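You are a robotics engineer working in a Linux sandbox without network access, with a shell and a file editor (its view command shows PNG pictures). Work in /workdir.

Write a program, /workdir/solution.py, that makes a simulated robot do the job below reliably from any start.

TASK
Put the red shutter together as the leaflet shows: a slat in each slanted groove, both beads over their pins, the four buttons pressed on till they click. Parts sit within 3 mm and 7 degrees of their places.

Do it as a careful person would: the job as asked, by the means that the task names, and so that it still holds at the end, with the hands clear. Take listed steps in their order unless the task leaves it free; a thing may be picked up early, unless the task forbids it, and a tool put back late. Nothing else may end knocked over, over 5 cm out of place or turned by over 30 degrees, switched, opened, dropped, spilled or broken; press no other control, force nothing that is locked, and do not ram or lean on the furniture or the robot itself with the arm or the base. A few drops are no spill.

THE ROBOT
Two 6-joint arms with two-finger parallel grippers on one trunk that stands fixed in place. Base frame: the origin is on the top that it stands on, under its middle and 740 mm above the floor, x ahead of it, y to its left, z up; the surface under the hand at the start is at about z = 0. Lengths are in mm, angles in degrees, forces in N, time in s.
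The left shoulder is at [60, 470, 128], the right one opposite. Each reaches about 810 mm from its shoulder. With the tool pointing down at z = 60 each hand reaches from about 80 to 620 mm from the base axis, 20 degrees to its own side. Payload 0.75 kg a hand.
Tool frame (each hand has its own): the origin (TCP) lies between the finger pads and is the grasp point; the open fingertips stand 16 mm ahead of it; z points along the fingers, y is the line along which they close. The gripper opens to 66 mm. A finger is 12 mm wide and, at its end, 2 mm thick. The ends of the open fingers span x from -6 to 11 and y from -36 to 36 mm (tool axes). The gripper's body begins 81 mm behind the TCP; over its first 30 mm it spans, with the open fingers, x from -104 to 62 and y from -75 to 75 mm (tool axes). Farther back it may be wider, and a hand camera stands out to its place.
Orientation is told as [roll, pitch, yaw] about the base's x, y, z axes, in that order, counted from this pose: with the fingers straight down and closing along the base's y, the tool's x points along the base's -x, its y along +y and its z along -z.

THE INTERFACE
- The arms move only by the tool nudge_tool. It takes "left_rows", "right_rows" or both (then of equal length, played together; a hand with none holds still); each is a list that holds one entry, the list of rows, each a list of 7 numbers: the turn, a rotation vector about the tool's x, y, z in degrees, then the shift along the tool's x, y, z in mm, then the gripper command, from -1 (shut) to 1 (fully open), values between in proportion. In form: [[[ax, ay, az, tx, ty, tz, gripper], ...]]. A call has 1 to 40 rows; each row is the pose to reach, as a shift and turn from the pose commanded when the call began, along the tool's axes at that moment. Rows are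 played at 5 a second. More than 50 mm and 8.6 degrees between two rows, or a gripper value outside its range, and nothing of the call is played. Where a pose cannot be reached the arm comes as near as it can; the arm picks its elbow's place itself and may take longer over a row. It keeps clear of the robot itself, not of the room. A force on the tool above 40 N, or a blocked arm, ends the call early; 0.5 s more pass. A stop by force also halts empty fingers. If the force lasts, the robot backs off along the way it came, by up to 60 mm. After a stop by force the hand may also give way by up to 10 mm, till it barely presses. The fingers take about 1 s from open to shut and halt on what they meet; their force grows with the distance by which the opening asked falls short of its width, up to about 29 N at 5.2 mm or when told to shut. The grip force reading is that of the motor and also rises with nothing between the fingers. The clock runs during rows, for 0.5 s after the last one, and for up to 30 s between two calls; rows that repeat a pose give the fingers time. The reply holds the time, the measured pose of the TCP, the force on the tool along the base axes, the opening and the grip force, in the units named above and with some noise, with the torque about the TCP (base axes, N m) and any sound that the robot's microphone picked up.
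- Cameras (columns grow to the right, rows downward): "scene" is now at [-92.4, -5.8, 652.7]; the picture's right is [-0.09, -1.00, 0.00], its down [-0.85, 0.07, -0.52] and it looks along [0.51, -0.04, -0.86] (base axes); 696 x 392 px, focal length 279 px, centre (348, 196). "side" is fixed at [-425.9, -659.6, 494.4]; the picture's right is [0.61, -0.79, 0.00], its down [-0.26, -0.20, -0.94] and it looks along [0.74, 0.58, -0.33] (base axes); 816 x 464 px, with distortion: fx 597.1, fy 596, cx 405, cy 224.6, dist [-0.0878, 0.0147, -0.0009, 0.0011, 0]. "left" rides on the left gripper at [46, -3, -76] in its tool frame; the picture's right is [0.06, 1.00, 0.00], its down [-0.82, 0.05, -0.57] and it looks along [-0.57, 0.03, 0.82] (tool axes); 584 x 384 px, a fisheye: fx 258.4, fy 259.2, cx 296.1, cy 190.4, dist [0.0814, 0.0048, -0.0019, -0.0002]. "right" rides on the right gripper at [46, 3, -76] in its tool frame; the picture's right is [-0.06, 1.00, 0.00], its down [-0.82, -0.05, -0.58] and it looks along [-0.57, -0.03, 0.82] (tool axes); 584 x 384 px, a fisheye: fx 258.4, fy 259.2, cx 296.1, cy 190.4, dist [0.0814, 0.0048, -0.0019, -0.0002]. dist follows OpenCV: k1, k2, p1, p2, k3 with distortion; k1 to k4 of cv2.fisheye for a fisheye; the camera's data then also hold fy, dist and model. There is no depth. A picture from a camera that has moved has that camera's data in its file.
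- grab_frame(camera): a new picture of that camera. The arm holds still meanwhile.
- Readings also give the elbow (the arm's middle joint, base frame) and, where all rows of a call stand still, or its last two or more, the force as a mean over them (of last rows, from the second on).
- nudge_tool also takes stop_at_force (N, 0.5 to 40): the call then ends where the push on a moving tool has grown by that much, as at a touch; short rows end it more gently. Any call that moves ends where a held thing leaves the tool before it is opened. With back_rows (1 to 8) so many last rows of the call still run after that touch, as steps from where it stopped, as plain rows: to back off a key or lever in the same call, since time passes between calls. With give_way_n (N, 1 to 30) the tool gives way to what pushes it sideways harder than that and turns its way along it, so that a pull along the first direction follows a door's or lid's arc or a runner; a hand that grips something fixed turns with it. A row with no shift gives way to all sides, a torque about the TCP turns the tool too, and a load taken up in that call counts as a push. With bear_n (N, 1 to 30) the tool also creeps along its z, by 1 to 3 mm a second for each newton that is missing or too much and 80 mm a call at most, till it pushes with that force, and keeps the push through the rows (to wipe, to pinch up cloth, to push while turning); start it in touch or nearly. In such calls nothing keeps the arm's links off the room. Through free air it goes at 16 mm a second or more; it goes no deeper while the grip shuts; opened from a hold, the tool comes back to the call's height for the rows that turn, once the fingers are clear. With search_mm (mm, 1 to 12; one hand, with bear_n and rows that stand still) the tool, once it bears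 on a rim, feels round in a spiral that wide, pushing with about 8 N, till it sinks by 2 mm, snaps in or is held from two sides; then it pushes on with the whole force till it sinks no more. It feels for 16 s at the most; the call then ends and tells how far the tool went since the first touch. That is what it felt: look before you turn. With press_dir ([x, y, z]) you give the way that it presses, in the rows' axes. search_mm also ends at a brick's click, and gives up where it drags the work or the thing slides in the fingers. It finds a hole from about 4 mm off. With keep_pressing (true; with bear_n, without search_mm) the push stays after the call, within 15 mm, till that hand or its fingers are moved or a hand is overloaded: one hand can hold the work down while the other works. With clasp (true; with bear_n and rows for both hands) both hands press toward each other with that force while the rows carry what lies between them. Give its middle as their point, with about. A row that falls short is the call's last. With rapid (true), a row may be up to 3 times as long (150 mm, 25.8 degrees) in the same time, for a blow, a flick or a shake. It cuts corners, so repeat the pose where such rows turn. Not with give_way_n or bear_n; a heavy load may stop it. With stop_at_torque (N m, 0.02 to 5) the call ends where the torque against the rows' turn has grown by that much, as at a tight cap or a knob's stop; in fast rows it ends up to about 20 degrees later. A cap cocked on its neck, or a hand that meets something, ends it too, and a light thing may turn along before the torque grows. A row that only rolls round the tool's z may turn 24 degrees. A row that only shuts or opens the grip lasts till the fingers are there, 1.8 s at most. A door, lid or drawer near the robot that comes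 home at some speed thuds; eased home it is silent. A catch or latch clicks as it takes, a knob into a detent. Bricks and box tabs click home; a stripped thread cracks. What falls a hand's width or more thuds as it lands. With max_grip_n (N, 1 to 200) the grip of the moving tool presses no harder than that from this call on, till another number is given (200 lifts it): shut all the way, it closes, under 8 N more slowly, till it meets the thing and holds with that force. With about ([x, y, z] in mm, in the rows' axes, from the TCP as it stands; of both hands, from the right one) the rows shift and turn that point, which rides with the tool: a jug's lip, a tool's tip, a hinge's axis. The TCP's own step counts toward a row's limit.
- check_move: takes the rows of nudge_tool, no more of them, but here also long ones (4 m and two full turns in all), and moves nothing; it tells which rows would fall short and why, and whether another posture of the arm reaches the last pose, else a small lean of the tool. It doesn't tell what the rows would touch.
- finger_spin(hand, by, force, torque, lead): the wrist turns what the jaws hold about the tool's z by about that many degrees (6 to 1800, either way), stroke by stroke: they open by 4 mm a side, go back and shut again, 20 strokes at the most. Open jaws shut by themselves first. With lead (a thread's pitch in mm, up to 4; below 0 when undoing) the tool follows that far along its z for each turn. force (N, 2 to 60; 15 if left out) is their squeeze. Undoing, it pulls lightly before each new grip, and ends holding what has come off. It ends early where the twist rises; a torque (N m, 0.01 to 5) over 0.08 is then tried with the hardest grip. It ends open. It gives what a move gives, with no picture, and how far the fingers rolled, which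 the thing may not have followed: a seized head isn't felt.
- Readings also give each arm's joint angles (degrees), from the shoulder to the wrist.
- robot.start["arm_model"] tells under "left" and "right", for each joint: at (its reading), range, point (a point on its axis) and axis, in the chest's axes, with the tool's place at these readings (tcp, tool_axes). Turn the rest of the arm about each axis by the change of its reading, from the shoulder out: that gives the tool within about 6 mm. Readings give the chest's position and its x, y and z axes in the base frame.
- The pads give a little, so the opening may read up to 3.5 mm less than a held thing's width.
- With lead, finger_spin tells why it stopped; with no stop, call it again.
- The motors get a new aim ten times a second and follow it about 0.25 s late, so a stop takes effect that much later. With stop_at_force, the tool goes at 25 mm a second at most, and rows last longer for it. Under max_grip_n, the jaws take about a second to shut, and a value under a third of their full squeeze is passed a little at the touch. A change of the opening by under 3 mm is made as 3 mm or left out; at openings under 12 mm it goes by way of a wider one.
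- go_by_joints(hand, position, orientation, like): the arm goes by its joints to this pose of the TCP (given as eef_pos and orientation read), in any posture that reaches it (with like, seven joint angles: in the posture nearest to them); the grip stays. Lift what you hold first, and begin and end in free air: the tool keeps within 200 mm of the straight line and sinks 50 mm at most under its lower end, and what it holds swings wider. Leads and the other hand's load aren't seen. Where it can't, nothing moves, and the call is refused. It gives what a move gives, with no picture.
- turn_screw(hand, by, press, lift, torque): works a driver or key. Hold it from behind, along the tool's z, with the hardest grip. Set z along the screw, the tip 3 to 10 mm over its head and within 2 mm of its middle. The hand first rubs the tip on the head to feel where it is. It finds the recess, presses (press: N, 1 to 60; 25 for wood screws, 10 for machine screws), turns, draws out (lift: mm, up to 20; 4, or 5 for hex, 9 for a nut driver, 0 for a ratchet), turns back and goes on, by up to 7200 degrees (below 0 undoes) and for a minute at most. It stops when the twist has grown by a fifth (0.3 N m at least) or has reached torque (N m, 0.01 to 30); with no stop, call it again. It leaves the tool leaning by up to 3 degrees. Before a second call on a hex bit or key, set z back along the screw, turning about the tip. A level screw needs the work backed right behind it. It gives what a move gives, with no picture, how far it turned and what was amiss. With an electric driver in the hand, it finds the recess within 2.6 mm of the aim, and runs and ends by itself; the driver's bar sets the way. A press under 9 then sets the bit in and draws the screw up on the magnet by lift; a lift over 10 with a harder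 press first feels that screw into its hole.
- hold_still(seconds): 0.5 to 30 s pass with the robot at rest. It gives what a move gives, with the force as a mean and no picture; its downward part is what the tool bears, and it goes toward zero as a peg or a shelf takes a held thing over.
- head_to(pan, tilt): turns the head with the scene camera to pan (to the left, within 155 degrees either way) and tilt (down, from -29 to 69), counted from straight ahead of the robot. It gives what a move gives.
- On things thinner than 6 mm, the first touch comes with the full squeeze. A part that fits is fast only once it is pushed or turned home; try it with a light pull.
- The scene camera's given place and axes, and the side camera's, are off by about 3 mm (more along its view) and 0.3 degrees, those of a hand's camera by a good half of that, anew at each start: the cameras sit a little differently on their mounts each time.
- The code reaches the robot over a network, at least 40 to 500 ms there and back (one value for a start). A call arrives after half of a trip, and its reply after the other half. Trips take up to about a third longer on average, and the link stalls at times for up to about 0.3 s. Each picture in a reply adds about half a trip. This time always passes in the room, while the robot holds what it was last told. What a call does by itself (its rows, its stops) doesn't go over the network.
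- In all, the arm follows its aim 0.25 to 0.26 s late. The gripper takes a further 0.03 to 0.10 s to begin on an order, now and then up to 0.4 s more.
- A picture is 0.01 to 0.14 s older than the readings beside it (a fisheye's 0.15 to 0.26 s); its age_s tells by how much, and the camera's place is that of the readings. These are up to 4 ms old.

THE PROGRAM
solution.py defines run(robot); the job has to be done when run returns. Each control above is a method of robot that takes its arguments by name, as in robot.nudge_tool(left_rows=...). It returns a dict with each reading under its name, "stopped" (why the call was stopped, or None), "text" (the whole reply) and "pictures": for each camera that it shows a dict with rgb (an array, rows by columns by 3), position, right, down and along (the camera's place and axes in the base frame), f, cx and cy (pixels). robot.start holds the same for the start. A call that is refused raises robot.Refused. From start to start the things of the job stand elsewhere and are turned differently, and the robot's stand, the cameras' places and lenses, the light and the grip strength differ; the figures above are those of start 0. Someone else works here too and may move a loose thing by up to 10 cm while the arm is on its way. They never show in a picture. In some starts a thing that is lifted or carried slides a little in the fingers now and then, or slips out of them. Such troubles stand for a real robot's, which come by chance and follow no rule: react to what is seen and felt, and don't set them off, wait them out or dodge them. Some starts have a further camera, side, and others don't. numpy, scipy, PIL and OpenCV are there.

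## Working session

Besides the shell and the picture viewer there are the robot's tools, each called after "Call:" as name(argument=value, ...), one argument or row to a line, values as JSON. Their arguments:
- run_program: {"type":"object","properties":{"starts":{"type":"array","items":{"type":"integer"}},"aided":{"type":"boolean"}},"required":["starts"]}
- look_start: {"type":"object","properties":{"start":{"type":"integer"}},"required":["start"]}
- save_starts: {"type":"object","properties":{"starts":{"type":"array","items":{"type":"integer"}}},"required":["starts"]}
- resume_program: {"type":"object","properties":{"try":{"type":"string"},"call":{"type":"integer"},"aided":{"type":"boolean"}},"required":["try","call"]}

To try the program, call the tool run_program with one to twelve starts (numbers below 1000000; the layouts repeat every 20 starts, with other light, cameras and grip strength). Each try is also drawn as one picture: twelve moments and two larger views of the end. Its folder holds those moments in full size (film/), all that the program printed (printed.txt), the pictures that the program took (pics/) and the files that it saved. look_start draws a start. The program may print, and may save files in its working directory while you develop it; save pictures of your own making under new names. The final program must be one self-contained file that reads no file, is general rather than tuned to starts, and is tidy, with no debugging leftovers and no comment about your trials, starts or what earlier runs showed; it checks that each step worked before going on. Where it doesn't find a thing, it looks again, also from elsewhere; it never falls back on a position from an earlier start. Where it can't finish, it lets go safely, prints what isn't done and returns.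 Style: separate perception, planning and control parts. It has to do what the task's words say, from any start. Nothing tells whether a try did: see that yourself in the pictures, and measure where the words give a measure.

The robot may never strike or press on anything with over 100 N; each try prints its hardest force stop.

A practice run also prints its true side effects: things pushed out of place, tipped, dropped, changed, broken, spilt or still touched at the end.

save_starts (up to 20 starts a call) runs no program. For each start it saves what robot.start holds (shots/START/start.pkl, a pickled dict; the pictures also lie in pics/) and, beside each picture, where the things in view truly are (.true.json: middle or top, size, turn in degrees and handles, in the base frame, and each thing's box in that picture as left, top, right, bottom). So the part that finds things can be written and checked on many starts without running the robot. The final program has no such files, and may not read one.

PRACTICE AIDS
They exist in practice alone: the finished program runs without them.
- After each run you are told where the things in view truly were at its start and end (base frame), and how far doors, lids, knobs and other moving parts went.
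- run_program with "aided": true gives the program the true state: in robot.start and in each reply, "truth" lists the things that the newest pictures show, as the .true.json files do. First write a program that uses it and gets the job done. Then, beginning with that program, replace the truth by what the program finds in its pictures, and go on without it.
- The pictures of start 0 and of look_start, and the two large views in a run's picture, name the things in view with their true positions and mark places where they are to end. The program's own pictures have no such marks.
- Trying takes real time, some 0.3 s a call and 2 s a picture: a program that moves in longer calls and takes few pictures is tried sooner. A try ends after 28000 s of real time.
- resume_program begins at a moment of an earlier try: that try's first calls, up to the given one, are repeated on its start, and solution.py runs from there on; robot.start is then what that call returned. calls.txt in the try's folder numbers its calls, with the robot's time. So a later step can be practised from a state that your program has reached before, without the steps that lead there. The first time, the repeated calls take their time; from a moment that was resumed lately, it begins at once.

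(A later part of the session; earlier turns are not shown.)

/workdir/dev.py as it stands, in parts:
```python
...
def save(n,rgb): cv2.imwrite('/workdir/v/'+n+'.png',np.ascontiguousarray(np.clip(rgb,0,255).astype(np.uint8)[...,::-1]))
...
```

Call:
run_program(
  starts=[160,161,162,163,164,165,166,167,168,169,170,171],
)

```text
start 160: the program ran to its end; ended at 1050 s after 444 calls; force stops 0; side effects: none; picture: runs/059_start160/film.png
truly, at the start (base frame, mm): shutter slat middle [424.0, 436.0, 24.0], turned -90.0 degrees; shutter slat middle [417.0, 403.0, 24.0], turned -90.0 degrees; shutter slat middle [409.0, 370.0, 24.0], turned -90.0 degrees; shutter slat middle [402.0, 337.0, 24.0], turned -90.0 degrees; shutter slat middle [394.0, 303.0, 24.0], turned -90.0 degrees; shutter slat middle [385.0, -241.0, 24.0], turned -90.0 degrees; shutter slat middle [397.0, -273.0, 24.0], turned -90.0 degrees; shutter slat middle [409.0, -304.0, 24.0], turned -90.0 degrees; shutter slat middle [421.0, -336.0, 24.0], turned -90.0 degrees; cover bead middle [194.0, 43.0, 17.0], turned -90.0 degrees; cover bead middle [243.0, 43.0, 17.0], turned -90.0 degrees; wooden button middle [138.0, 19.0, 8.0], turned -72.0 degrees; wooden button middle [197.0, 277.0, 8.0], turned 110.0 degrees; wooden button middle [83.0, -58.0, 8.0], turned -146.0 degrees; wooden button middle [138.0, -336.0, 8.0], turned -172.0 degrees; red shutter frame middle [390.0, 20.0, 40.0], turned -90.0 degrees
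truly, at the end (base frame, mm): shutter slat middle [390.0, 110.0, 32.0], turned -90.0 degrees; shutter slat middle [390.0, 44.0, 32.0], turned -90.0 degrees; shutter slat middle [391.0, 77.0, 32.0], turned -90.0 degrees; shutter slat middle [390.0, 143.0, 32.0], turned 90.0 degrees; shutter slat middle [390.0, 176.0, 32.0], turned 90.0 degrees; shutter slat middle [390.0, 11.0, 32.0], turned 90.0 degrees; shutter slat middle [390.0, -22.0, 32.0], turned 90.0 degrees; shutter slat middle [390.0, -55.0, 32.0], turned 90.0 degrees; shutter slat middle [390.0, -88.0, 32.0], turned 90.0 degrees; cover bead middle [476.0, 21.0, 56.0], turned -90.0 degrees; cover bead middle [304.0, 20.0, 56.0], turned -90.0 degrees; wooden button middle [304.0, -110.0, 68.0], turned -97.0 degrees; wooden button middle [476.0, 150.0, 68.0], turned 129.0 degrees; wooden button middle [304.0, 150.0, 68.0], turned -144.0 degrees; wooden button middle [476.0, -110.0, 68.0], turned 150.0 degrees; slat comb middle [409.0, 369.0, 9.0], turned -103.0 degrees
Setback: a slat is not in the fingers.
Setback: a bead is not in the fingers.

start 161: the program ran to its end; ended at 1103 s after 445 calls; force stops 0; side effects: none; picture: runs/059_start161/film.png
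truly, at the start (base frame, mm): shutter slat middle [350.0, 309.0, 24.0], turned -90.0 degrees; shutter slat middle [361.0, 277.0, 24.0], turned -90.0 degrees; shutter slat middle [372.0, 245.0, 24.0], turned -90.0 degrees; shutter slat middle [383.0, 213.0, 24.0], turned -90.0 degrees; shutter slat middle [394.0, 181.0, 24.0], turned -90.0 degrees; shutter slat middle [334.0, -348.0, 24.0], turned -90.0 degrees; shutter slat middle [331.0, -382.0, 24.0], turned -90.0 degrees; shutter slat middle [327.0, -416.0, 24.0], turned -90.0 degrees; shutter slat middle [324.0, -450.0, 24.0], turned -90.0 degrees; cover bead middle [204.0, -100.0, 17.0], turned -92.0 degrees; cover bead middle [253.0, -101.0, 17.0], turned -92.0 degrees; wooden button middle [188.0, 369.0, 8.0], turned 33.0 degrees; wooden button middle [98.0, -47.0, 8.0], turned -123.0 degrees; wooden button middle [71.0, -302.0, 8.0], turned 179.0 degrees; wooden button middle [191.0, -504.0, 8.0], turned -10.0 degrees; red shutter frame middle [390.0, -80.0, 40.0], turned -90.0 degrees
truly, at the end (base frame, mm): shutter slat middle [391.0, -56.0, 32.0], turned -90.0 degrees; shutter slat middle [391.0, -22.0, 32.0], turned -90.0 degrees; shutter slat middle [390.0, 10.0, 32.0], turned -90.0 degrees; shutter slat middle [390.0, 77.0, 32.0], turned -90.0 degrees; shutter slat middle [391.0, 44.0, 32.0], turned -90.0 degrees; shutter slat middle [390.0, -88.0, 32.0], turned 90.0 degrees; shutter slat middle [390.0, -121.0, 32.0], turned 90.0 degrees; shutter slat middle [390.0, -154.0, 32.0], turned 90.0 degrees; shutter slat middle [390.0, -187.0, 32.0], turned 90.0 degrees; cover bead middle [304.0, -79.0, 56.0], turned -90.0 degrees; cover bead middle [476.0, -80.0, 56.0], turned -90.0 degrees; wooden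 button middle [477.0, 51.0, 68.0], turned -107.0 degrees; wooden button middle [305.0, 51.0, 68.0], turned -124.0 degrees; wooden button middle [476.0, -209.0, 68.0], turned 113.0 degrees; wooden button middle [304.0, -209.0, 68.0], turned 50.0 degrees; slat comb middle [329.0, -399.0, 9.0], turned -96.0 degrees
Setback: a button is not where it was.

start 162: the program ran to its end; ended at 1180 s after 537 calls; force stops 0; side effects: none; picture: runs/059_start162/film.png
truly, at the start (base frame, mm): shutter slat middle [339.0, 373.0, 24.0], turned -90.0 degrees; shutter slat middle [335.0, 339.0, 24.0], turned -90.0 degrees; shutter slat middle [330.0, 305.0, 24.0], turned -90.0 degrees; shutter slat middle [326.0, 272.0, 24.0], turned -90.0 degrees; shutter slat middle [322.0, 238.0, 24.0], turned -90.0 degrees; shutter slat middle [240.0, -283.0, 24.0], turned -90.0 degrees; shutter slat middle [243.0, -317.0, 24.0], turned -90.0 degrees; shutter slat middle [246.0, -351.0, 24.0], turned -90.0 degrees; shutter slat middle [248.0, -385.0, 24.0], turned -90.0 degrees; cover bead middle [121.0, -34.0, 17.0], turned -81.0 degrees; cover bead middle [169.0, -26.0, 17.0], turned -81.0 degrees; wooden button middle [349.0, 457.0, 8.0], turned -69.0 degrees; wooden button middle [123.0, 290.0, 8.0], turned -115.0 degrees; wooden button middle [213.0, -436.0, 8.0], turned 131.0 degrees; wooden button middle [17.0, -168.0, 8.0], turned 37.0 degrees; slat comb middle [244.0, -334.0, 9.0], turned -85.0 degrees
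truly, at the end (base frame, mm): shutter slat middle [340.0, -6.0, 32.0], turned -90.0 degrees; shutter slat middle [339.0, 27.0, 32.0], turned -90.0 degrees; shutter slat middle [340.0, 60.0, 32.0], turned -90.0 degrees; shutter slat middle [340.0, 93.0, 32.0], turned -90.0 degrees; shutter slat middle [341.0, 126.0, 32.0], turned -90.0 degrees; shutter slat middle [340.0, -72.0, 32.0], turned 90.0 degrees; shutter slat middle [340.0, -105.0, 32.0], turned 90.0 degrees; shutter slat middle [339.0, -39.0, 32.0], turned 90.0 degrees; shutter slat middle [340.0, -138.0, 32.0], turned 90.0 degrees; cover bead middle [253.0, -29.0, 56.0], turned -90.0 degrees; cover bead middle [426.0, -30.0, 56.0], turned -90.0 degrees; wooden button middle [426.0, 100.0, 68.0], turned -109.0 degrees; wooden button middle [254.0, 101.0, 68.0], turned -120.0 degrees; wooden button middle [254.0, -159.0, 68.0], turned 171.0 degrees; wooden button middle [426.0, -160.0, 68.0], turned -27.0 degrees; slat comb middle [244.0, -335.0, 9.0], turned -85.0 degrees
Setback: a slat is not in the fingers.
Setback: a slat missed its seat.
Setback: a slat missed its seat.
Setback: a slat missed its seat.

start 163: the program ran to its end; ended at 986 s after 451 calls; force stops 0; side effects: none; picture: runs/059_start163/film.png
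truly, at the start (base frame, mm): shutter slat middle [363.0, 350.0, 24.0], turned -90.0 degrees; shutter slat middle [373.0, 318.0, 24.0], turned -90.0 degrees; shutter slat middle [383.0, 285.0, 24.0], turned -90.0 degrees; shutter slat middle [393.0, 253.0, 24.0], turned -90.0 degrees; shutter slat middle [402.0, 220.0, 24.0], turned -90.0 degrees; shutter slat middle [379.0, -362.0, 24.0], turned -90.0 degrees; shutter slat middle [364.0, -393.0, 24.0], turned -90.0 degrees; shutter slat middle [348.0, -423.0, 24.0], turned -90.0 degrees; shutter slat middle [333.0, -453.0, 24.0], turned -90.0 degrees; cover bead middle [179.0, -95.0, 17.0], turned -92.0 degrees; cover bead middle [227.0, -98.0, 17.0], turned -92.0 degrees; wooden button middle [185.0, 156.0, 8.0], turned 116.0 degrees; wooden button middle [121.0, 32.0, 8.0], turned 6.0 degrees; wooden button middle [183.0, -450.0, 8.0], turned 130.0 degrees; wooden button middle [115.0, -169.0, 8.0], turned -137.0 degrees; red shutter frame middle [390.0, -80.0, 40.0], turned -90.0 degrees
truly, at the end (base frame, mm): shutter slat middle [390.0, -56.0, 32.0], turned -90.0 degrees; shutter slat middle [390.0, 76.0, 32.0], turned -90.0 degrees; shutter slat middle [389.0, 43.0, 32.0], turned -90.0 degrees; shutter slat middle [390.0, 10.0, 32.0], turned -90.0 degrees; shutter slat middle [390.0, -23.0, 32.0], turned -90.0 degrees; shutter slat middle [390.0, -89.0, 32.0], turned 90.0 degrees; shutter slat middle [390.0, -122.0, 32.0], turned 90.0 degrees; shutter slat middle [390.0, -155.0, 32.0], turned 90.0 degrees; shutter slat middle [390.0, -188.0, 32.0], turned 90.0 degrees; cover bead middle [476.0, -80.0, 56.0], turned -90.0 degrees; cover bead middle [304.0, -80.0, 56.0], turned -90.0 degrees; wooden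 button middle [304.0, 50.0, 68.0], turned 113.0 degrees; wooden button middle [476.0, 50.0, 68.0], turned 47.0 degrees; wooden button middle [304.0, -210.0, 68.0], turned 170.0 degrees; wooden button middle [476.0, -210.0, 68.0], turned -177.0 degrees; slat comb middle [356.0, -408.0, 9.0], turned -117.0 degrees

start 164: the program ran to its end; ended at 957 s after 380 calls; force stops 0; side effects: none; picture: runs/059_start164/film.png
truly, at the start (base frame, mm): shutter slat middle [457.0, 327.0, 24.0], turned 0.0 degrees; shutter slat middle [451.0, 294.0, 24.0], turned 0.0 degrees; shutter slat middle [444.0, 261.0, 24.0], turned 0.0 degrees; shutter slat middle [438.0, 227.0, 24.0], turned 0.0 degrees; shutter slat middle [432.0, 194.0, 24.0], turned 0.0 degrees; shutter slat middle [446.0, -349.0, 24.0], turned -90.0 degrees; shutter slat middle [446.0, -383.0, 24.0], turned -90.0 degrees; shutter slat middle [446.0, -417.0, 24.0], turned -90.0 degrees; shutter slat middle [446.0, -451.0, 24.0], turned -90.0 degrees; cover bead middle [199.0, -80.0, 17.0], turned -90.0 degrees; cover bead middle [248.0, -80.0, 17.0], turned -90.0 degrees; wooden button middle [115.0, 49.0, 8.0], turned -111.0 degrees; wooden button middle [159.0, -32.0, 8.0], turned -88.0 degrees; wooden button middle [249.0, -345.0, 8.0], turned 58.0 degrees; wooden button middle [317.0, -382.0, 8.0], turned 171.0 degrees; red shutter frame middle [390.0, -80.0, 40.0], turned -90.0 degrees
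truly, at the end (base frame, mm): shutter slat middle [389.0, -56.0, 32.0], turned -90.0 degrees; shutter slat middle [390.0, 43.0, 32.0], turned -90.0 degrees; shutter slat middle [390.0, -23.0, 32.0], turned -90.0 degrees; shutter slat middle [390.0, 76.0, 32.0], turned -90.0 degrees; shutter slat middle [389.0, 10.0, 32.0], turned -90.0 degrees; shutter slat middle [390.0, -122.0, 32.0], turned 90.0 degrees; shutter slat middle [390.0, -89.0, 32.0], turned 90.0 degrees; shutter slat middle [390.0, -155.0, 32.0], turned 90.0 degrees; shutter slat middle [390.0, -188.0, 32.0], turned 90.0 degrees; cover bead middle [220.0, -91.0, 17.0], turned -90.0 degrees; cover bead middle [247.0, -80.0, 17.0], turned -90.0 degrees; wooden button middle [115.0, 49.0, 8.0], turned -111.0 degrees; wooden button middle [159.0, -32.0, 8.0], turned -88.0 degrees; wooden button middle [249.0, -345.0, 8.0], turned 58.0 degrees; wooden button middle [317.0, -382.0, 8.0], turned 171.0 degrees; slat comb middle [446.0, -401.0, 9.0], turned -90.0 degrees
Setback: a slat is not in the fingers.
Setback: a slat is not in the fingers.
Setback: a slat is not in the fingers.
Setback: a bead is not in the fingers.
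Giving up: a bead is not to be found.
Not done: 2 of 2 beads are not in place.
Not done: 4 of 4 buttons are not in place.

start 165: the program ran to its end; ended at 1161 s after 478 calls; force stops 0; side effects: none; picture: runs/059_start165/film.png
truly, at the start (base frame, mm): shutter slat middle [270.0, 324.0, 24.0], turned -90.0 degrees; shutter slat middle [261.0, 292.0, 24.0], turned -90.0 degrees; shutter slat middle [253.0, 259.0, 24.0], turned -90.0 degrees; shutter slat middle [244.0, 226.0, 24.0], turned -90.0 degrees; shutter slat middle [236.0, 193.0, 24.0], turned -90.0 degrees; shutter slat middle [270.0, -382.0, 24.0], turned -90.0 degrees; shutter slat middle [279.0, -415.0, 24.0], turned -90.0 degrees; shutter slat middle [288.0, -448.0, 24.0], turned -90.0 degrees; shutter slat middle [297.0, -481.0, 24.0], turned -90.0 degrees; cover bead middle [91.0, -102.0, 17.0], turned -89.0 degrees; cover bead middle [140.0, -101.0, 17.0], turned -89.0 degrees; wooden button middle [-38.0, -97.0, 8.0], turned -52.0 degrees; wooden button middle [117.0, 274.0, 8.0], turned -34.0 degrees; wooden button middle [248.0, -316.0, 8.0], turned 166.0 degrees; wooden button middle [117.0, -369.0, 8.0], turned -14.0 degrees; red shutter frame middle [290.0, -80.0, 40.0], turned -90.0 degrees
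truly, at the end (base frame, mm): shutter slat middle [290.0, -56.0, 32.0], turned -90.0 degrees; shutter slat middle [291.0, 76.0, 32.0], turned -90.0 degrees; shutter slat middle [290.0, 10.0, 32.0], turned -90.0 degrees; shutter slat middle [291.0, -23.0, 32.0], turned -90.0 degrees; shutter slat middle [290.0, 43.0, 32.0], turned -90.0 degrees; shutter slat middle [290.0, -188.0, 32.0], turned 90.0 degrees; shutter slat middle [290.0, -155.0, 32.0], turned 90.0 degrees; shutter slat middle [290.0, -89.0, 32.0], turned 90.0 degrees; shutter slat middle [291.0, -122.0, 32.0], turned 90.0 degrees; cover bead middle [376.0, -80.0, 56.0], turned -90.0 degrees; cover bead middle [204.0, -78.0, 56.0], turned -90.0 degrees; wooden button middle [376.0, -209.0, 68.0], turned 128.0 degrees; wooden button middle [376.0, 51.0, 68.0], turned -11.0 degrees; wooden button middle [204.0, 51.0, 68.0], turned 166.0 degrees; wooden button middle [204.0, -209.0, 68.0], turned -34.0 degrees; slat comb middle [284.0, -431.0, 9.0], turned -75.0 degrees

start 166: the program ran to its end; ended at 1130 s after 462 calls; force stops 0; side effects: none; picture: runs/059_start166/film.png
truly, at the start (base frame, mm): shutter slat middle [342.0, 355.0, 24.0], turned 0.0 degrees; shutter slat middle [335.0, 321.0, 24.0], turned 0.0 degrees; shutter slat middle [329.0, 288.0, 24.0], turned 0.0 degrees; shutter slat middle [322.0, 255.0, 24.0], turned 0.0 degrees; shutter slat middle [315.0, 221.0, 24.0], turned 0.0 degrees; shutter slat middle [371.0, -325.0, 24.0], turned -90.0 degrees; shutter slat middle [376.0, -359.0, 24.0], turned -90.0 degrees; shutter slat middle [381.0, -393.0, 24.0], turned -90.0 degrees; shutter slat middle [386.0, -426.0, 24.0], turned -90.0 degrees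; cover bead middle [189.0, -63.0, 17.0], turned -89.0 degrees; cover bead middle [238.0, -62.0, 17.0], turned -89.0 degrees; wooden button middle [145.0, 76.0, 8.0], turned 165.0 degrees; wooden button middle [144.0, 372.0, 8.0], turned -165.0 degrees; wooden button middle [270.0, -386.0, 8.0], turned -1.0 degrees; wooden button middle [149.0, -350.0, 8.0], turned 36.0 degrees; red shutter frame middle [390.0, -80.0, 40.0], turned -90.0 degrees
truly, at the end (base frame, mm): shutter slat middle [390.0, -55.0, 32.0], turned -90.0 degrees; shutter slat middle [390.0, 43.0, 32.0], turned -90.0 degrees; shutter slat middle [390.0, 10.0, 32.0], turned -90.0 degrees; shutter slat middle [390.0, -23.0, 32.0], turned -90.0 degrees; shutter slat middle [391.0, 77.0, 32.0], turned -90.0 degrees; shutter slat middle [390.0, -88.0, 32.0], turned 90.0 degrees; shutter slat middle [390.0, -121.0, 32.0], turned 90.0 degrees; shutter slat middle [390.0, -154.0, 32.0], turned 90.0 degrees; shutter slat middle [391.0, -187.0, 32.0], turned 90.0 degrees; cover bead middle [477.0, -80.0, 56.0], turned -90.0 degrees; cover bead middle [305.0, -79.0, 56.0], turned -90.0 degrees; wooden button middle [305.0, 51.0, 68.0], turned -174.0 degrees; wooden button middle [477.0, 51.0, 68.0], turned 73.0 degrees; wooden button middle [477.0, -209.0, 68.0], turned 18.0 degrees; wooden button middle [305.0, -209.0, 68.0], turned 36.0 degrees; slat comb middle [379.0, -377.0, 9.0], turned -82.0 degrees

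start 167: the program ran to its end; ended at 937 s after 442 calls; force stops 0; side effects: none; picture: runs/059_start167/film.png
truly, at the start (base frame, mm): shutter slat middle [382.0, 409.0, 24.0], turned -90.0 degrees; shutter slat middle [376.0, 376.0, 24.0], turned -90.0 degrees; shutter slat middle [369.0, 342.0, 24.0], turned -90.0 degrees; shutter slat middle [363.0, 309.0, 24.0], turned -90.0 degrees; shutter slat middle [356.0, 276.0, 24.0], turned -90.0 degrees; shutter slat middle [410.0, -338.0, 24.0], turned 0.0 degrees; shutter slat middle [395.0, -369.0, 24.0], turned 0.0 degrees; shutter slat middle [380.0, -399.0, 24.0], turned 0.0 degrees; shutter slat middle [365.0, -430.0, 24.0], turned 0.0 degrees; cover bead middle [151.0, 5.0, 17.0], turned -93.0 degrees; cover bead middle [200.0, 2.0, 17.0], turned -93.0 degrees; wooden button middle [71.0, 45.0, 8.0], turned 9.0 degrees; wooden button middle [190.0, 406.0, 8.0], turned 55.0 degrees; wooden button middle [212.0, -283.0, 8.0], turned -90.0 degrees; wooden button middle [61.0, -284.0, 8.0], turned -151.0 degrees; slat comb middle [387.0, -384.0, 9.0], turned -116.0 degrees
truly, at the end (base frame, mm): shutter slat middle [340.0, -7.0, 32.0], turned -90.0 degrees; shutter slat middle [340.0, 26.0, 32.0], turned -90.0 degrees; shutter slat middle [340.0, 59.0, 32.0], turned -90.0 degrees; shutter slat middle [339.0, 125.0, 32.0], turned 90.0 degrees; shutter slat middle [339.0, 92.0, 32.0], turned -90.0 degrees; shutter slat middle [340.0, -40.0, 32.0], turned 90.0 degrees; shutter slat middle [340.0, -73.0, 32.0], turned 90.0 degrees; shutter slat middle [339.0, -106.0, 32.0], turned 90.0 degrees; shutter slat middle [339.0, -139.0, 32.0], turned 90.0 degrees; cover bead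 middle [425.0, -30.0, 56.0], turned -90.0 degrees; cover bead middle [253.0, -31.0, 56.0], turned -90.0 degrees; wooden button middle [254.0, 99.0, 68.0], turned -149.0 degrees; wooden button middle [426.0, 100.0, 68.0], turned -25.0 degrees; wooden button middle [254.0, -161.0, 68.0], turned -97.0 degrees; wooden button middle [426.0, -160.0, 68.0], turned 150.0 degrees; slat comb middle [387.0, -385.0, 9.0], turned -116.0 degrees

start 168: the program ran to its end; ended at 1049 s after 437 calls; force stops 0; side effects: none; picture: runs/059_start168/film.png
truly, at the start (base frame, mm): shutter slat middle [364.0, 457.0, 24.0], turned 0.0 degrees; shutter slat middle [352.0, 425.0, 24.0], turned 0.0 degrees; shutter slat middle [339.0, 393.0, 24.0], turned 0.0 degrees; shutter slat middle [327.0, 362.0, 24.0], turned 0.0 degrees; shutter slat middle [315.0, 330.0, 24.0], turned 0.0 degrees; shutter slat middle [429.0, -268.0, 24.0], turned -90.0 degrees; shutter slat middle [439.0, -300.0, 24.0], turned -90.0 degrees; shutter slat middle [450.0, -332.0, 24.0], turned -90.0 degrees; shutter slat middle [461.0, -364.0, 24.0], turned -90.0 degrees; cover bead middle [202.0, -100.0, 17.0], turned -88.0 degrees; cover bead middle [251.0, -98.0, 17.0], turned -88.0 degrees; wooden button middle [130.0, 303.0, 8.0], turned 20.0 degrees; wooden button middle [267.0, 252.0, 8.0], turned 12.0 degrees; wooden button middle [257.0, 179.0, 8.0], turned -23.0 degrees; wooden button middle [153.0, -316.0, 8.0], turned -65.0 degrees; red shutter frame middle [390.0, 20.0, 40.0], turned -90.0 degrees
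truly, at the end (base frame, mm): shutter slat middle [389.0, 176.0, 32.0], turned 90.0 degrees; shutter slat middle [390.0, 110.0, 32.0], turned -90.0 degrees; shutter slat middle [390.0, 143.0, 32.0], turned 90.0 degrees; shutter slat middle [390.0, 44.0, 32.0], turned -90.0 degrees; shutter slat middle [390.0, 77.0, 32.0], turned -90.0 degrees; shutter slat middle [390.0, 11.0, 32.0], turned 90.0 degrees; shutter slat middle [390.0, -22.0, 32.0], turned 90.0 degrees; shutter slat middle [390.0, -88.0, 32.0], turned 90.0 degrees; shutter slat middle [390.0, -55.0, 32.0], turned 90.0 degrees; cover bead middle [476.0, 21.0, 56.0], turned -90.0 degrees; cover bead middle [303.0, 20.0, 56.0], turned -90.0 degrees; wooden button middle [304.0, 150.0, 68.0], turned 16.0 degrees; wooden button middle [476.0, 150.0, 68.0], turned 12.0 degrees; wooden button middle [476.0, -110.0, 68.0], turned -37.0 degrees; wooden button middle [304.0, -110.0, 68.0], turned -57.0 degrees; slat comb middle [339.0, 393.0, 9.0], turned -112.0 degrees
Setback: a button is not where it was.

start 169: the program ran to its end; ended at 968 s after 441 calls; force stops 0; side effects: none; picture: runs/059_start169/film.png
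truly, at the start (base frame, mm): shutter slat middle [372.0, 379.0, 24.0], turned 0.0 degrees; shutter slat middle [375.0, 345.0, 24.0], turned 0.0 degrees; shutter slat middle [379.0, 311.0, 24.0], turned 0.0 degrees; shutter slat middle [382.0, 278.0, 24.0], turned 0.0 degrees; shutter slat middle [385.0, 244.0, 24.0], turned 0.0 degrees; shutter slat middle [425.0, -316.0, 24.0], turned 0.0 degrees; shutter slat middle [441.0, -346.0, 24.0], turned 0.0 degrees; shutter slat middle [457.0, -375.0, 24.0], turned 0.0 degrees; shutter slat middle [474.0, -405.0, 24.0], turned 0.0 degrees; cover bead middle [156.0, -66.0, 17.0], turned -91.0 degrees; cover bead middle [205.0, -67.0, 17.0], turned -91.0 degrees; wooden button middle [83.0, 126.0, 8.0], turned 13.0 degrees; wooden button middle [221.0, 281.0, 8.0], turned 124.0 degrees; wooden button middle [73.0, -91.0, 8.0], turned -157.0 degrees; wooden button middle [248.0, -359.0, 8.0], turned 60.0 degrees; red shutter frame middle [340.0, -30.0, 40.0], turned -90.0 degrees
truly, at the end (base frame, mm): shutter slat middle [339.0, -7.0, 32.0], turned -90.0 degrees; shutter slat middle [339.0, 26.0, 32.0], turned -90.0 degrees; shutter slat middle [340.0, 92.0, 32.0], turned -90.0 degrees; shutter slat middle [340.0, 59.0, 32.0], turned -90.0 degrees; shutter slat middle [340.0, 125.0, 32.0], turned 90.0 degrees; shutter slat middle [339.0, -139.0, 32.0], turned 90.0 degrees; shutter slat middle [339.0, -106.0, 32.0], turned 90.0 degrees; shutter slat middle [340.0, -73.0, 32.0], turned 90.0 degrees; shutter slat middle [340.0, -40.0, 32.0], turned 90.0 degrees; cover bead middle [425.0, -30.0, 56.0], turned -90.0 degrees; cover bead middle [253.0, -31.0, 56.0], turned -90.0 degrees; wooden button middle [254.0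, 100.0, 68.0], turned 14.0 degrees; wooden button middle [426.0, 100.0, 68.0], turned 124.0 degrees; wooden button middle [426.0, -160.0, 68.0], turned 162.0 degrees; wooden button middle [254.0, -160.0, 68.0], turned 80.0 degrees; slat comb middle [378.0, 311.0, 9.0], turned -84.0 degrees
Setback: a button is not where it was.

start 170: the program ran to its end; ended at 1121 s after 447 calls; force stops 0; side effects: none; picture: runs/059_start170/film.png
truly, at the start (base frame, mm): shutter slat middle [391.0, 371.0, 24.0], turned -90.0 degrees; shutter slat middle [395.0, 337.0, 24.0], turned -90.0 degrees; shutter slat middle [400.0, 303.0, 24.0], turned -90.0 degrees; shutter slat middle [404.0, 269.0, 24.0], turned -90.0 degrees; shutter slat middle [408.0, 236.0, 24.0], turned -90.0 degrees; shutter slat middle [419.0, -322.0, 24.0], turned -90.0 degrees; shutter slat middle [416.0, -356.0, 24.0], turned -90.0 degrees; shutter slat middle [413.0, -390.0, 24.0], turned -90.0 degrees; shutter slat middle [410.0, -424.0, 24.0], turned -90.0 degrees; cover bead middle [139.0, -5.0, 17.0], turned -94.0 degrees; cover bead middle [188.0, -8.0, 17.0], turned -94.0 degrees; wooden button middle [199.0, 289.0, 8.0], turned 19.0 degrees; wooden button middle [138.0, 288.0, 8.0], turned 146.0 degrees; wooden button middle [77.0, -140.0, 8.0], turned -92.0 degrees; wooden button middle [75.0, -266.0, 8.0], turned -74.0 degrees; red shutter frame middle [340.0, -30.0, 40.0], turned -90.0 degrees
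truly, at the end (base frame, mm): shutter slat middle [340.0, -6.0, 32.0], turned -90.0 degrees; shutter slat middle [341.0, 27.0, 32.0], turned -90.0 degrees; shutter slat middle [340.0, 60.0, 32.0], turned -90.0 degrees; shutter slat middle [340.0, 93.0, 32.0], turned -90.0 degrees; shutter slat middle [340.0, 126.0, 32.0], turned -90.0 degrees; shutter slat middle [340.0, -39.0, 32.0], turned 90.0 degrees; shutter slat middle [339.0, -72.0, 32.0], turned 90.0 degrees; shutter slat middle [340.0, -105.0, 32.0], turned 90.0 degrees; shutter slat middle [340.0, -138.0, 32.0], turned 90.0 degrees; cover bead middle [426.0, -30.0, 56.0], turned -90.0 degrees; cover bead middle [254.0, -30.0, 56.0], turned -90.0 degrees; wooden button middle [426.0, 100.0, 68.0], turned 20.0 degrees; wooden button middle [254.0, 100.0, 68.0], turned 144.0 degrees; wooden button middle [426.0, -160.0, 68.0], turned -129.0 degrees; wooden button middle [254.0, -160.0, 68.0], turned -97.0 degrees; slat comb middle [415.0, -373.0, 9.0], turned -95.0 degrees
Setback: a slat is not seen to sit well in the fingers.

start 171: the program ran to its end; ended at 1062 s after 472 calls; force stops 0; side effects: none; picture: runs/059_start171/film.png
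truly, at the start (base frame, mm): shutter slat middle [412.0, 331.0, 24.0], turned -90.0 degrees; shutter slat middle [424.0, 299.0, 24.0], turned -90.0 degrees; shutter slat middle [435.0, 267.0, 24.0], turned -90.0 degrees; shutter slat middle [447.0, 235.0, 24.0], turned -90.0 degrees; shutter slat middle [458.0, 203.0, 24.0], turned -90.0 degrees; shutter slat middle [406.0, -329.0, 24.0], turned -90.0 degrees; shutter slat middle [401.0, -363.0, 24.0], turned -90.0 degrees; shutter slat middle [396.0, -397.0, 24.0], turned -90.0 degrees; shutter slat middle [390.0, -430.0, 24.0], turned -90.0 degrees; cover bead middle [203.0, -96.0, 17.0], turned -90.0 degrees; cover bead middle [252.0, -96.0, 17.0], turned -90.0 degrees; wooden button middle [189.0, 166.0, 8.0], turned -131.0 degrees; wooden button middle [209.0, 228.0, 8.0], turned 176.0 degrees; wooden button middle [267.0, -520.0, 8.0], turned -67.0 degrees; wooden button middle [267.0, -415.0, 8.0], turned -179.0 degrees; red shutter frame middle [390.0, -80.0, 40.0], turned -90.0 degrees
truly, at the end (base frame, mm): shutter slat middle [391.0, 43.0, 32.0], turned -90.0 degrees; shutter slat middle [390.0, -56.0, 32.0], turned -90.0 degrees; shutter slat middle [391.0, 76.0, 32.0], turned -90.0 degrees; shutter slat middle [390.0, 10.0, 32.0], turned -90.0 degrees; shutter slat middle [390.0, -23.0, 32.0], turned -90.0 degrees; shutter slat middle [389.0, -122.0, 32.0], turned 90.0 degrees; shutter slat middle [390.0, -155.0, 32.0], turned 90.0 degrees; shutter slat middle [390.0, -89.0, 32.0], turned 90.0 degrees; shutter slat middle [390.0, -188.0, 32.0], turned 90.0 degrees; cover bead middle [475.0, -80.0, 56.0], turned -90.0 degrees; cover bead middle [303.0, -79.0, 56.0], turned -90.0 degrees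; wooden button middle [476.0, 50.0, 68.0], turned -132.0 degrees; wooden button middle [304.0, 51.0, 68.0], turned 177.0 degrees; wooden button middle [303.0, -209.0, 68.0], turned 12.0 degrees; wooden button middle [475.0, -210.0, 68.0], turned -161.0 degrees; slat comb middle [398.0, -380.0, 9.0], turned -99.0 degrees
Setback: a slat is not in the fingers.
Setback: a bead is not in the fingers.
```

```bash
cd /workdir
ls runs/059_start164 runs/059_start164/pics | head -120; tail -70 runs/059_start164/calls.txt | cut -c1-150
```

```text
runs/059_start164:
calls.txt
film
film.png
pics
printed.txt
solution.py

runs/059_start164/pics:
000_left.json
000_left.png
000_right.json
000_right.png
000_scene.json
000_scene.png
000_side.json
000_side.png
007_scene.json
007_scene.png
009_left.json
009_left.png
012_left.json
012_left.png
014_left.json
014_left.png
018_left.json
018_left.png
020_left.json
020_left.png
024_right.json
024_right.png
027_right.json
027_right.png
029_right.json
029_right.png
032_right.json
032_right.png
034_right.json
034_right.png
037_scene.json
037_scene.png
040_right.json
040_right.png
044_left.json
044_left.png
048_right.json
048_right.png
051_right.json
051_right.png
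054_right.json
054_right.png
056_right.json
056_right.png
064_right.json
064_right.png
070_right.json
070_right.png
075_right.json
075_right.png
077_right.json
077_right.png
082_right.json
082_right.png
084_right.json
084_right.png
092_right.json
092_right.png
096_right.json
096_right.png
101_right.json
101_right.png
103_right.json
103_right.png
108_right.json
108_right.png
110_right.json
110_right.png
118_right.json
118_right.png
120_right.json
120_right.png
128_right.json
128_right.png
131_right.json
131_right.png
138_right.json
138_right.png
142_right.json
142_right.png
146_right.json
146_right.png
149_right.json
149_right.png
153_right.json
153_right.png
155_right.json
155_right.png
162_right.json
162_right.png
167_right.json
167_right.png
170_right.json
170_right.png
172_right.json
172_right.png
177_right.json
177_right.png
180_left.json
180_left.png
188_right.json
188_right.png
196_right.json
196_right.png
201_right.json
201_right.png
205_right.json
205_right.png
207_right.json
207_right.png
211_right.json
311 747.3 s grab_frame
312 749.7 s nudge_tool
313 751.4 s nudge_tool
314 753.0 s nudge_tool
315 754.7 s nudge_tool
316 756.4 s nudge_tool
317 758.8 s nudge_tool
318 759.0 s grab_frame
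319 761.4 s nudge_tool
320 761.6 s grab_frame
321 763.0 s nudge_tool
322 765.5 s nudge_tool
323 767.2 s nudge_tool
324 767.4 s grab_frame
325 775.2 s nudge_tool
326 775.4 s grab_frame
327 777.6 s nudge_tool
328 780.5 s nudge_tool
329 781.8 s nudge_tool
330 784.3 s nudge_tool
331 791.9 s nudge_tool
332 792.8 s go_by_joints
333 797.1 s nudge_tool
334 797.3 s grab_frame
335 802.8 s nudge_tool
336 802.9 s grab_frame
337 815.7 s nudge_tool
338 819.4 s nudge_tool
339 819.5 s grab_frame
340 827.6 s nudge_tool
341 827.8 s grab_frame
342 836.8 s nudge_tool
343 837.0 s grab_frame
344 843.6 s nudge_tool
345 853.0 s nudge_tool
346 853.3 s grab_frame
347 857.8 s nudge_tool
348 858.0 s grab_frame
349 866.5 s nudge_tool
350 866.7 s grab_frame
351 879.6 s nudge_tool
352 883.3 s nudge_tool
353 885.2 s nudge_tool
354 885.4 s grab_frame
355 890.6 s nudge_tool
356 890.8 s grab_frame
357 895.5 s nudge_tool
358 895.7 s grab_frame
359 901.3 s nudge_tool
360 904.8 s nudge_tool
361 905.0 s grab_frame
362 910.0 s nudge_tool
363 910.2 s grab_frame
364 915.0 s nudge_tool
365 915.2 s grab_frame
366 919.5 s nudge_tool
367 922.0 s nudge_tool
368 922.2 s grab_frame
369 927.2 s nudge_tool
370 927.4 s grab_frame
371 932.4 s nudge_tool
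372 932.6 s grab_frame
373 938.8 s nudge_tool
374 942.7 s nudge_tool
375 942.8 s grab_frame
376 947.7 s nudge_tool
377 947.8 s grab_frame
378 952.2 s nudge_tool
379 952.4 s grab_frame
380 957.0 s nudge_tool
```

View /workdir/runs/059_start164/film.png

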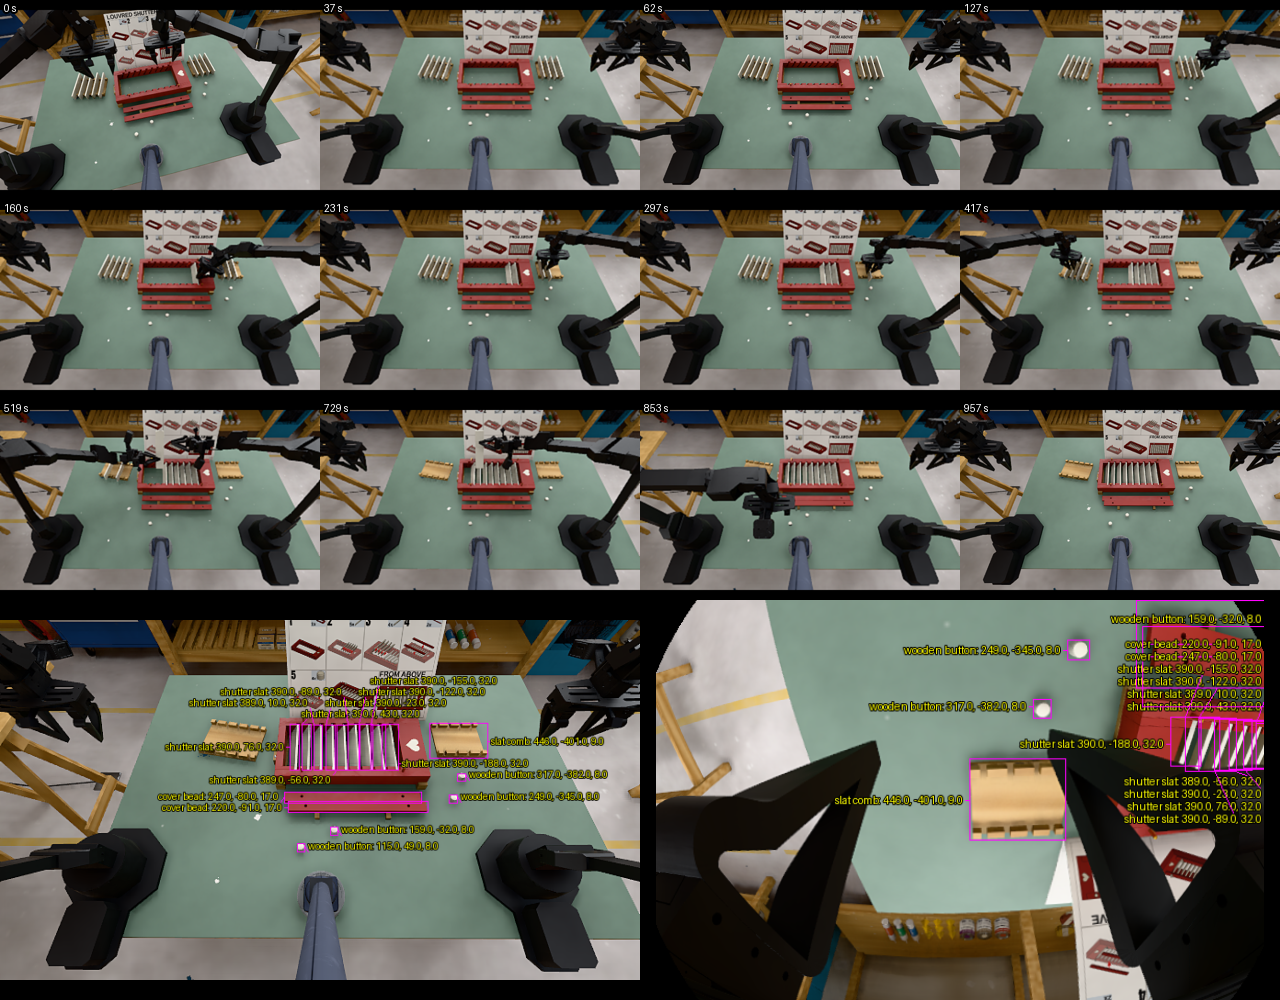

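```bash
cd /workdir && ls runs/059_start164/pics | grep png | tail -22 | tr '\n' ' ' && python3 - <<'E'
from PIL import Image
import glob
fs=[glob.glob('/workdir/runs/059_start164/pics/%d_*.png'%n)[0] for n in (326,334,339,341)]
W=Image.new('RGB',(584*2,384*2))
for i,f in enumerate(fs): W.paste(Image.open(f).resize((584,384)),(584*(i%2),384*(i//2)))
W=W.resize((1460,960)); W.save('/workdir/v/b164.png')
E
cat dev.py | head -80; cat mkres.py; cat exp21.py; cat mk.sh
```

```text
368_right.png 371_right.png 379_right.png 381_scene.png 384_right.png 386_right.png 388_right.png 392_left.png 394_left.png 396_left.png 400_right.png 402_right.png 404_right.png 408_left.png 410_left.png 412_left.png 415_right.png 417_right.png 419_right.png 422_left.png 424_left.png 427_left.png import glob,pickle,sys
exec(''.join(open(f).read() for f in sorted(glob.glob('/workdir/src/*.py'))))
np.set_printoptions(precision=2,suppress=True,linewidth=220)
def save(n,rgb): cv2.imwrite('/workdir/v/'+n+'.png',np.ascontiguousarray(np.clip(rgb,0,255).astype(np.uint8)[...,::-1]))
def overlay(view,items,s=2,blockers=()):
    im=cv2.resize(view.rgb,None,fx=s,fy=s,interpolation=cv2.INTER_CUBIC).clip(0,255).astype(np.uint8)
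    for shape,seen in items:
        idx,px,n,cr=shape.visible(view,seen,blockers)
        if not len(idx): continue
        off,found,hid,fad,_e=find_edges(view,px,n,cr,shape.paint,2)
        for p,o,f,h in zip(px,off,found,hid):
            col=(0,255,0) if f and abs(o)<.8 else ((0,128,255) if h else (255,255,0))
            cv2.circle(im,tuple(np.round((p+.5)*s-.5).astype(int)),1,col,-1)
    return im
def grid(ims,cols):
    ims=list(ims)
    while len(ims)%cols: ims.append(np.zeros_like(ims[0]))
    return np.vstack([np.hstack(ims[i:i+cols]) for i in range(0,len(ims),cols)])
class FakeRobot:
    class Refused(Exception): pass
    def __init__(s,k):
        import truth; s.start=truth.start(k)
import json,os
def rundir(r): return sorted(glob.glob('/workdir/runs/%03d_*'%r))[0] if isinstance(r,int) else '/workdir/runs/'+r
def loadlog(r): return pickle.load(open(rundir(r)+'/log.pkl','rb'))
def picfiles(r): return [f for f in sorted(glob.glob(rundir(r)+'/pics/*.png'),key=lambda f:int(os.path.basename(f).split('_')[0])) if not os.path.basename(f).startswith('000')]
def loadview(r,n):
    f=picfiles(r)[n]
    d=json.load(open(f[:-4]+'.json')); d['rgb']=cv2.imread(f)[...,::-1]
    return View(d)
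def showfits(r,ns,s=1.5,cols=3,name='a',crop=None):
    L=loadlog(r); ims=[]
    for n in ns:
        v=loadview(r,n); im=cv2.resize(v.rgb,None,fx=s,fy=s,interpolation=cv2.INTER_CUBIC).clip(0,255).astype(np.uint8)
        for l in L:
            if l[0]=='fit' and l[1]==n and l[3] in globals():
                shape=globals()[l[3]]; idx,px,nr,cr=shape.visible(v,l[9],[Box(a,b) for a,b in l[8]])
                if not len(idx): continue
                off,found,hid,fad,_e=find_edges(v,px,nr,cr,shape.paint,2)
                for p,o,f,h in zip(px,off,found,hid):
                    col=(0,255,0) if f and abs(o)<.8 else ((0,128,255) if h else (255,255,0))
                    cv2.circle(im,tuple(np.round((p+.5)*s-.5).astype(int)),1,col,-1)
        if crop: im=im[int(crop[1]*s):int(crop[3]*s),int(crop[0]*s):int(crop[2]*s)].copy()
        cv2.putText(im,str(n),(5,18),0,.6,(0,255,255),2); ims.append(im)
    h=max(i.shape[0] for i in ims); w=max(i.shape[1] for i in ims)
    save(name,grid([np.pad(i,((0,h-i.shape[0]),(0,w-i.shape[1]),(0,0))) for i in ims],cols))
def bestfits(r,shape):
    best={}
    for l in loadlog(r):
        if l[0]=='fit' and l[3]==shape and l[2]!='scene' and (l[1] not in best or l[11]*min(l[10],30)>best[l[1]][11]*min(best[l[1]][10],30)): best[l[1]]=l
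    return best
def zoom(v,shape,seen,blockers=(),half=None,size=300,text='',dots=True):
    c=v.pixels(seen[:3,3]); half=half or max(20,int(258*20/norm(seen[:3,3]))); s=size/(2*half)
    M=np.array([[s,0,size/2-s*c[0]],[0,s,size/2-s*c[1]]]); im=cv2.warpAffine(v.rgb,M,(size,size),flags=cv2.INTER_CUBIC).clip(0,255).astype(np.uint8)
    idx,px,nr,cr=shape.visible(v,seen,blockers)
    if len(idx) and dots:
        off,found,hid,fad,_e=find_edges(v,px,nr,cr,shape.paint,2)
        for p,o,f,h in zip(px,off,found,hid):
            cv2.circle(im,tuple(np.round(M@np.r_[p,1]).astype(int)),2,(0,255,0) if f and abs(o)<.8 else ((0,128,255) if h else (255,255,0)),-1)
    cv2.putText(im,text,(5,18),0,.55,(0,255,255),2); return im
def calls(r,p0,p1,side=None):
    L=loadlog(r); pic={l[1]:l[2] for l in L if l[0]=='pic'}
    for l in L:
        if l[0]=='call' and pic[p0]<=l[1]<=pic.get(p1,1e9):
            k,rep=l[3],l[4]
            if l[2]=='grab_frame': print(l[1],'pic',[n for n in pic if pic[n]==l[1]],k); continue
            for s in ('left','right'):
                if s+'_rows' in k or k.get('hand')==s: print(l[1],l[2],s,len(k[s+'_rows'][0]) if s+'_rows' in k else '',rep['clock'],rep[s+'_eef_pos'],rep[s+'_orientation'],'F',rep[s+'_wrist_force'],'w',rep[s+'_width'],rep[s+'_grasp_force'],rep['stopped'] or '')
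# mkres.py run [call] : lists the snapshots, or writes res.py for the one at that call
import sys,pickle,base64,zlib
start,S=pickle.load(open('/workdir/runs/'+sys.argv[1]+'/snaps.pkl','rb'))
if len(sys.argv)<3:
    print(' '.join('%d:%d%s%s'%(s['n'],sum(p[3] for p in s['parts']),'h'*any(a[3] is not None for a in s['arms']),'u'*bool(s['unchecked'])) for s in S))
else:
    s=[s for s in S if s['n']==int(sys.argv[2])][-1]
    open('/workdir/res.py','w').write("\nimport base64,zlib\nSTART,SNAP=pickle.loads(zlib.decompress(base64.b64decode(%r)))\ndef go(robot): (step if 'step' in globals() else carry_on)(restore(robot,START,SNAP))\n"%base64.b64encode(zlib.compress(pickle.dumps((start,s)))))
def step(J):
    global STEPS
    STEPS=8; carry_on(J)
#!/bin/sh
# dev build: mk.sh [extra files...]
cd /workdir; cat src/*.py hooks.py "$@" > solution.py; echo "SETBACKS=${SB:-6}" >> solution.py; python3 -c "import ast;ast.parse(open('solution.py').read())"Traceback (most recent call last):
  File "<stdin>", line 3, in <module>
IndexError: list index out of range
```

View /workdir/v/b164.png

```text
The path /workdir/v/b164.png does not exist. Please provide a valid path.
```

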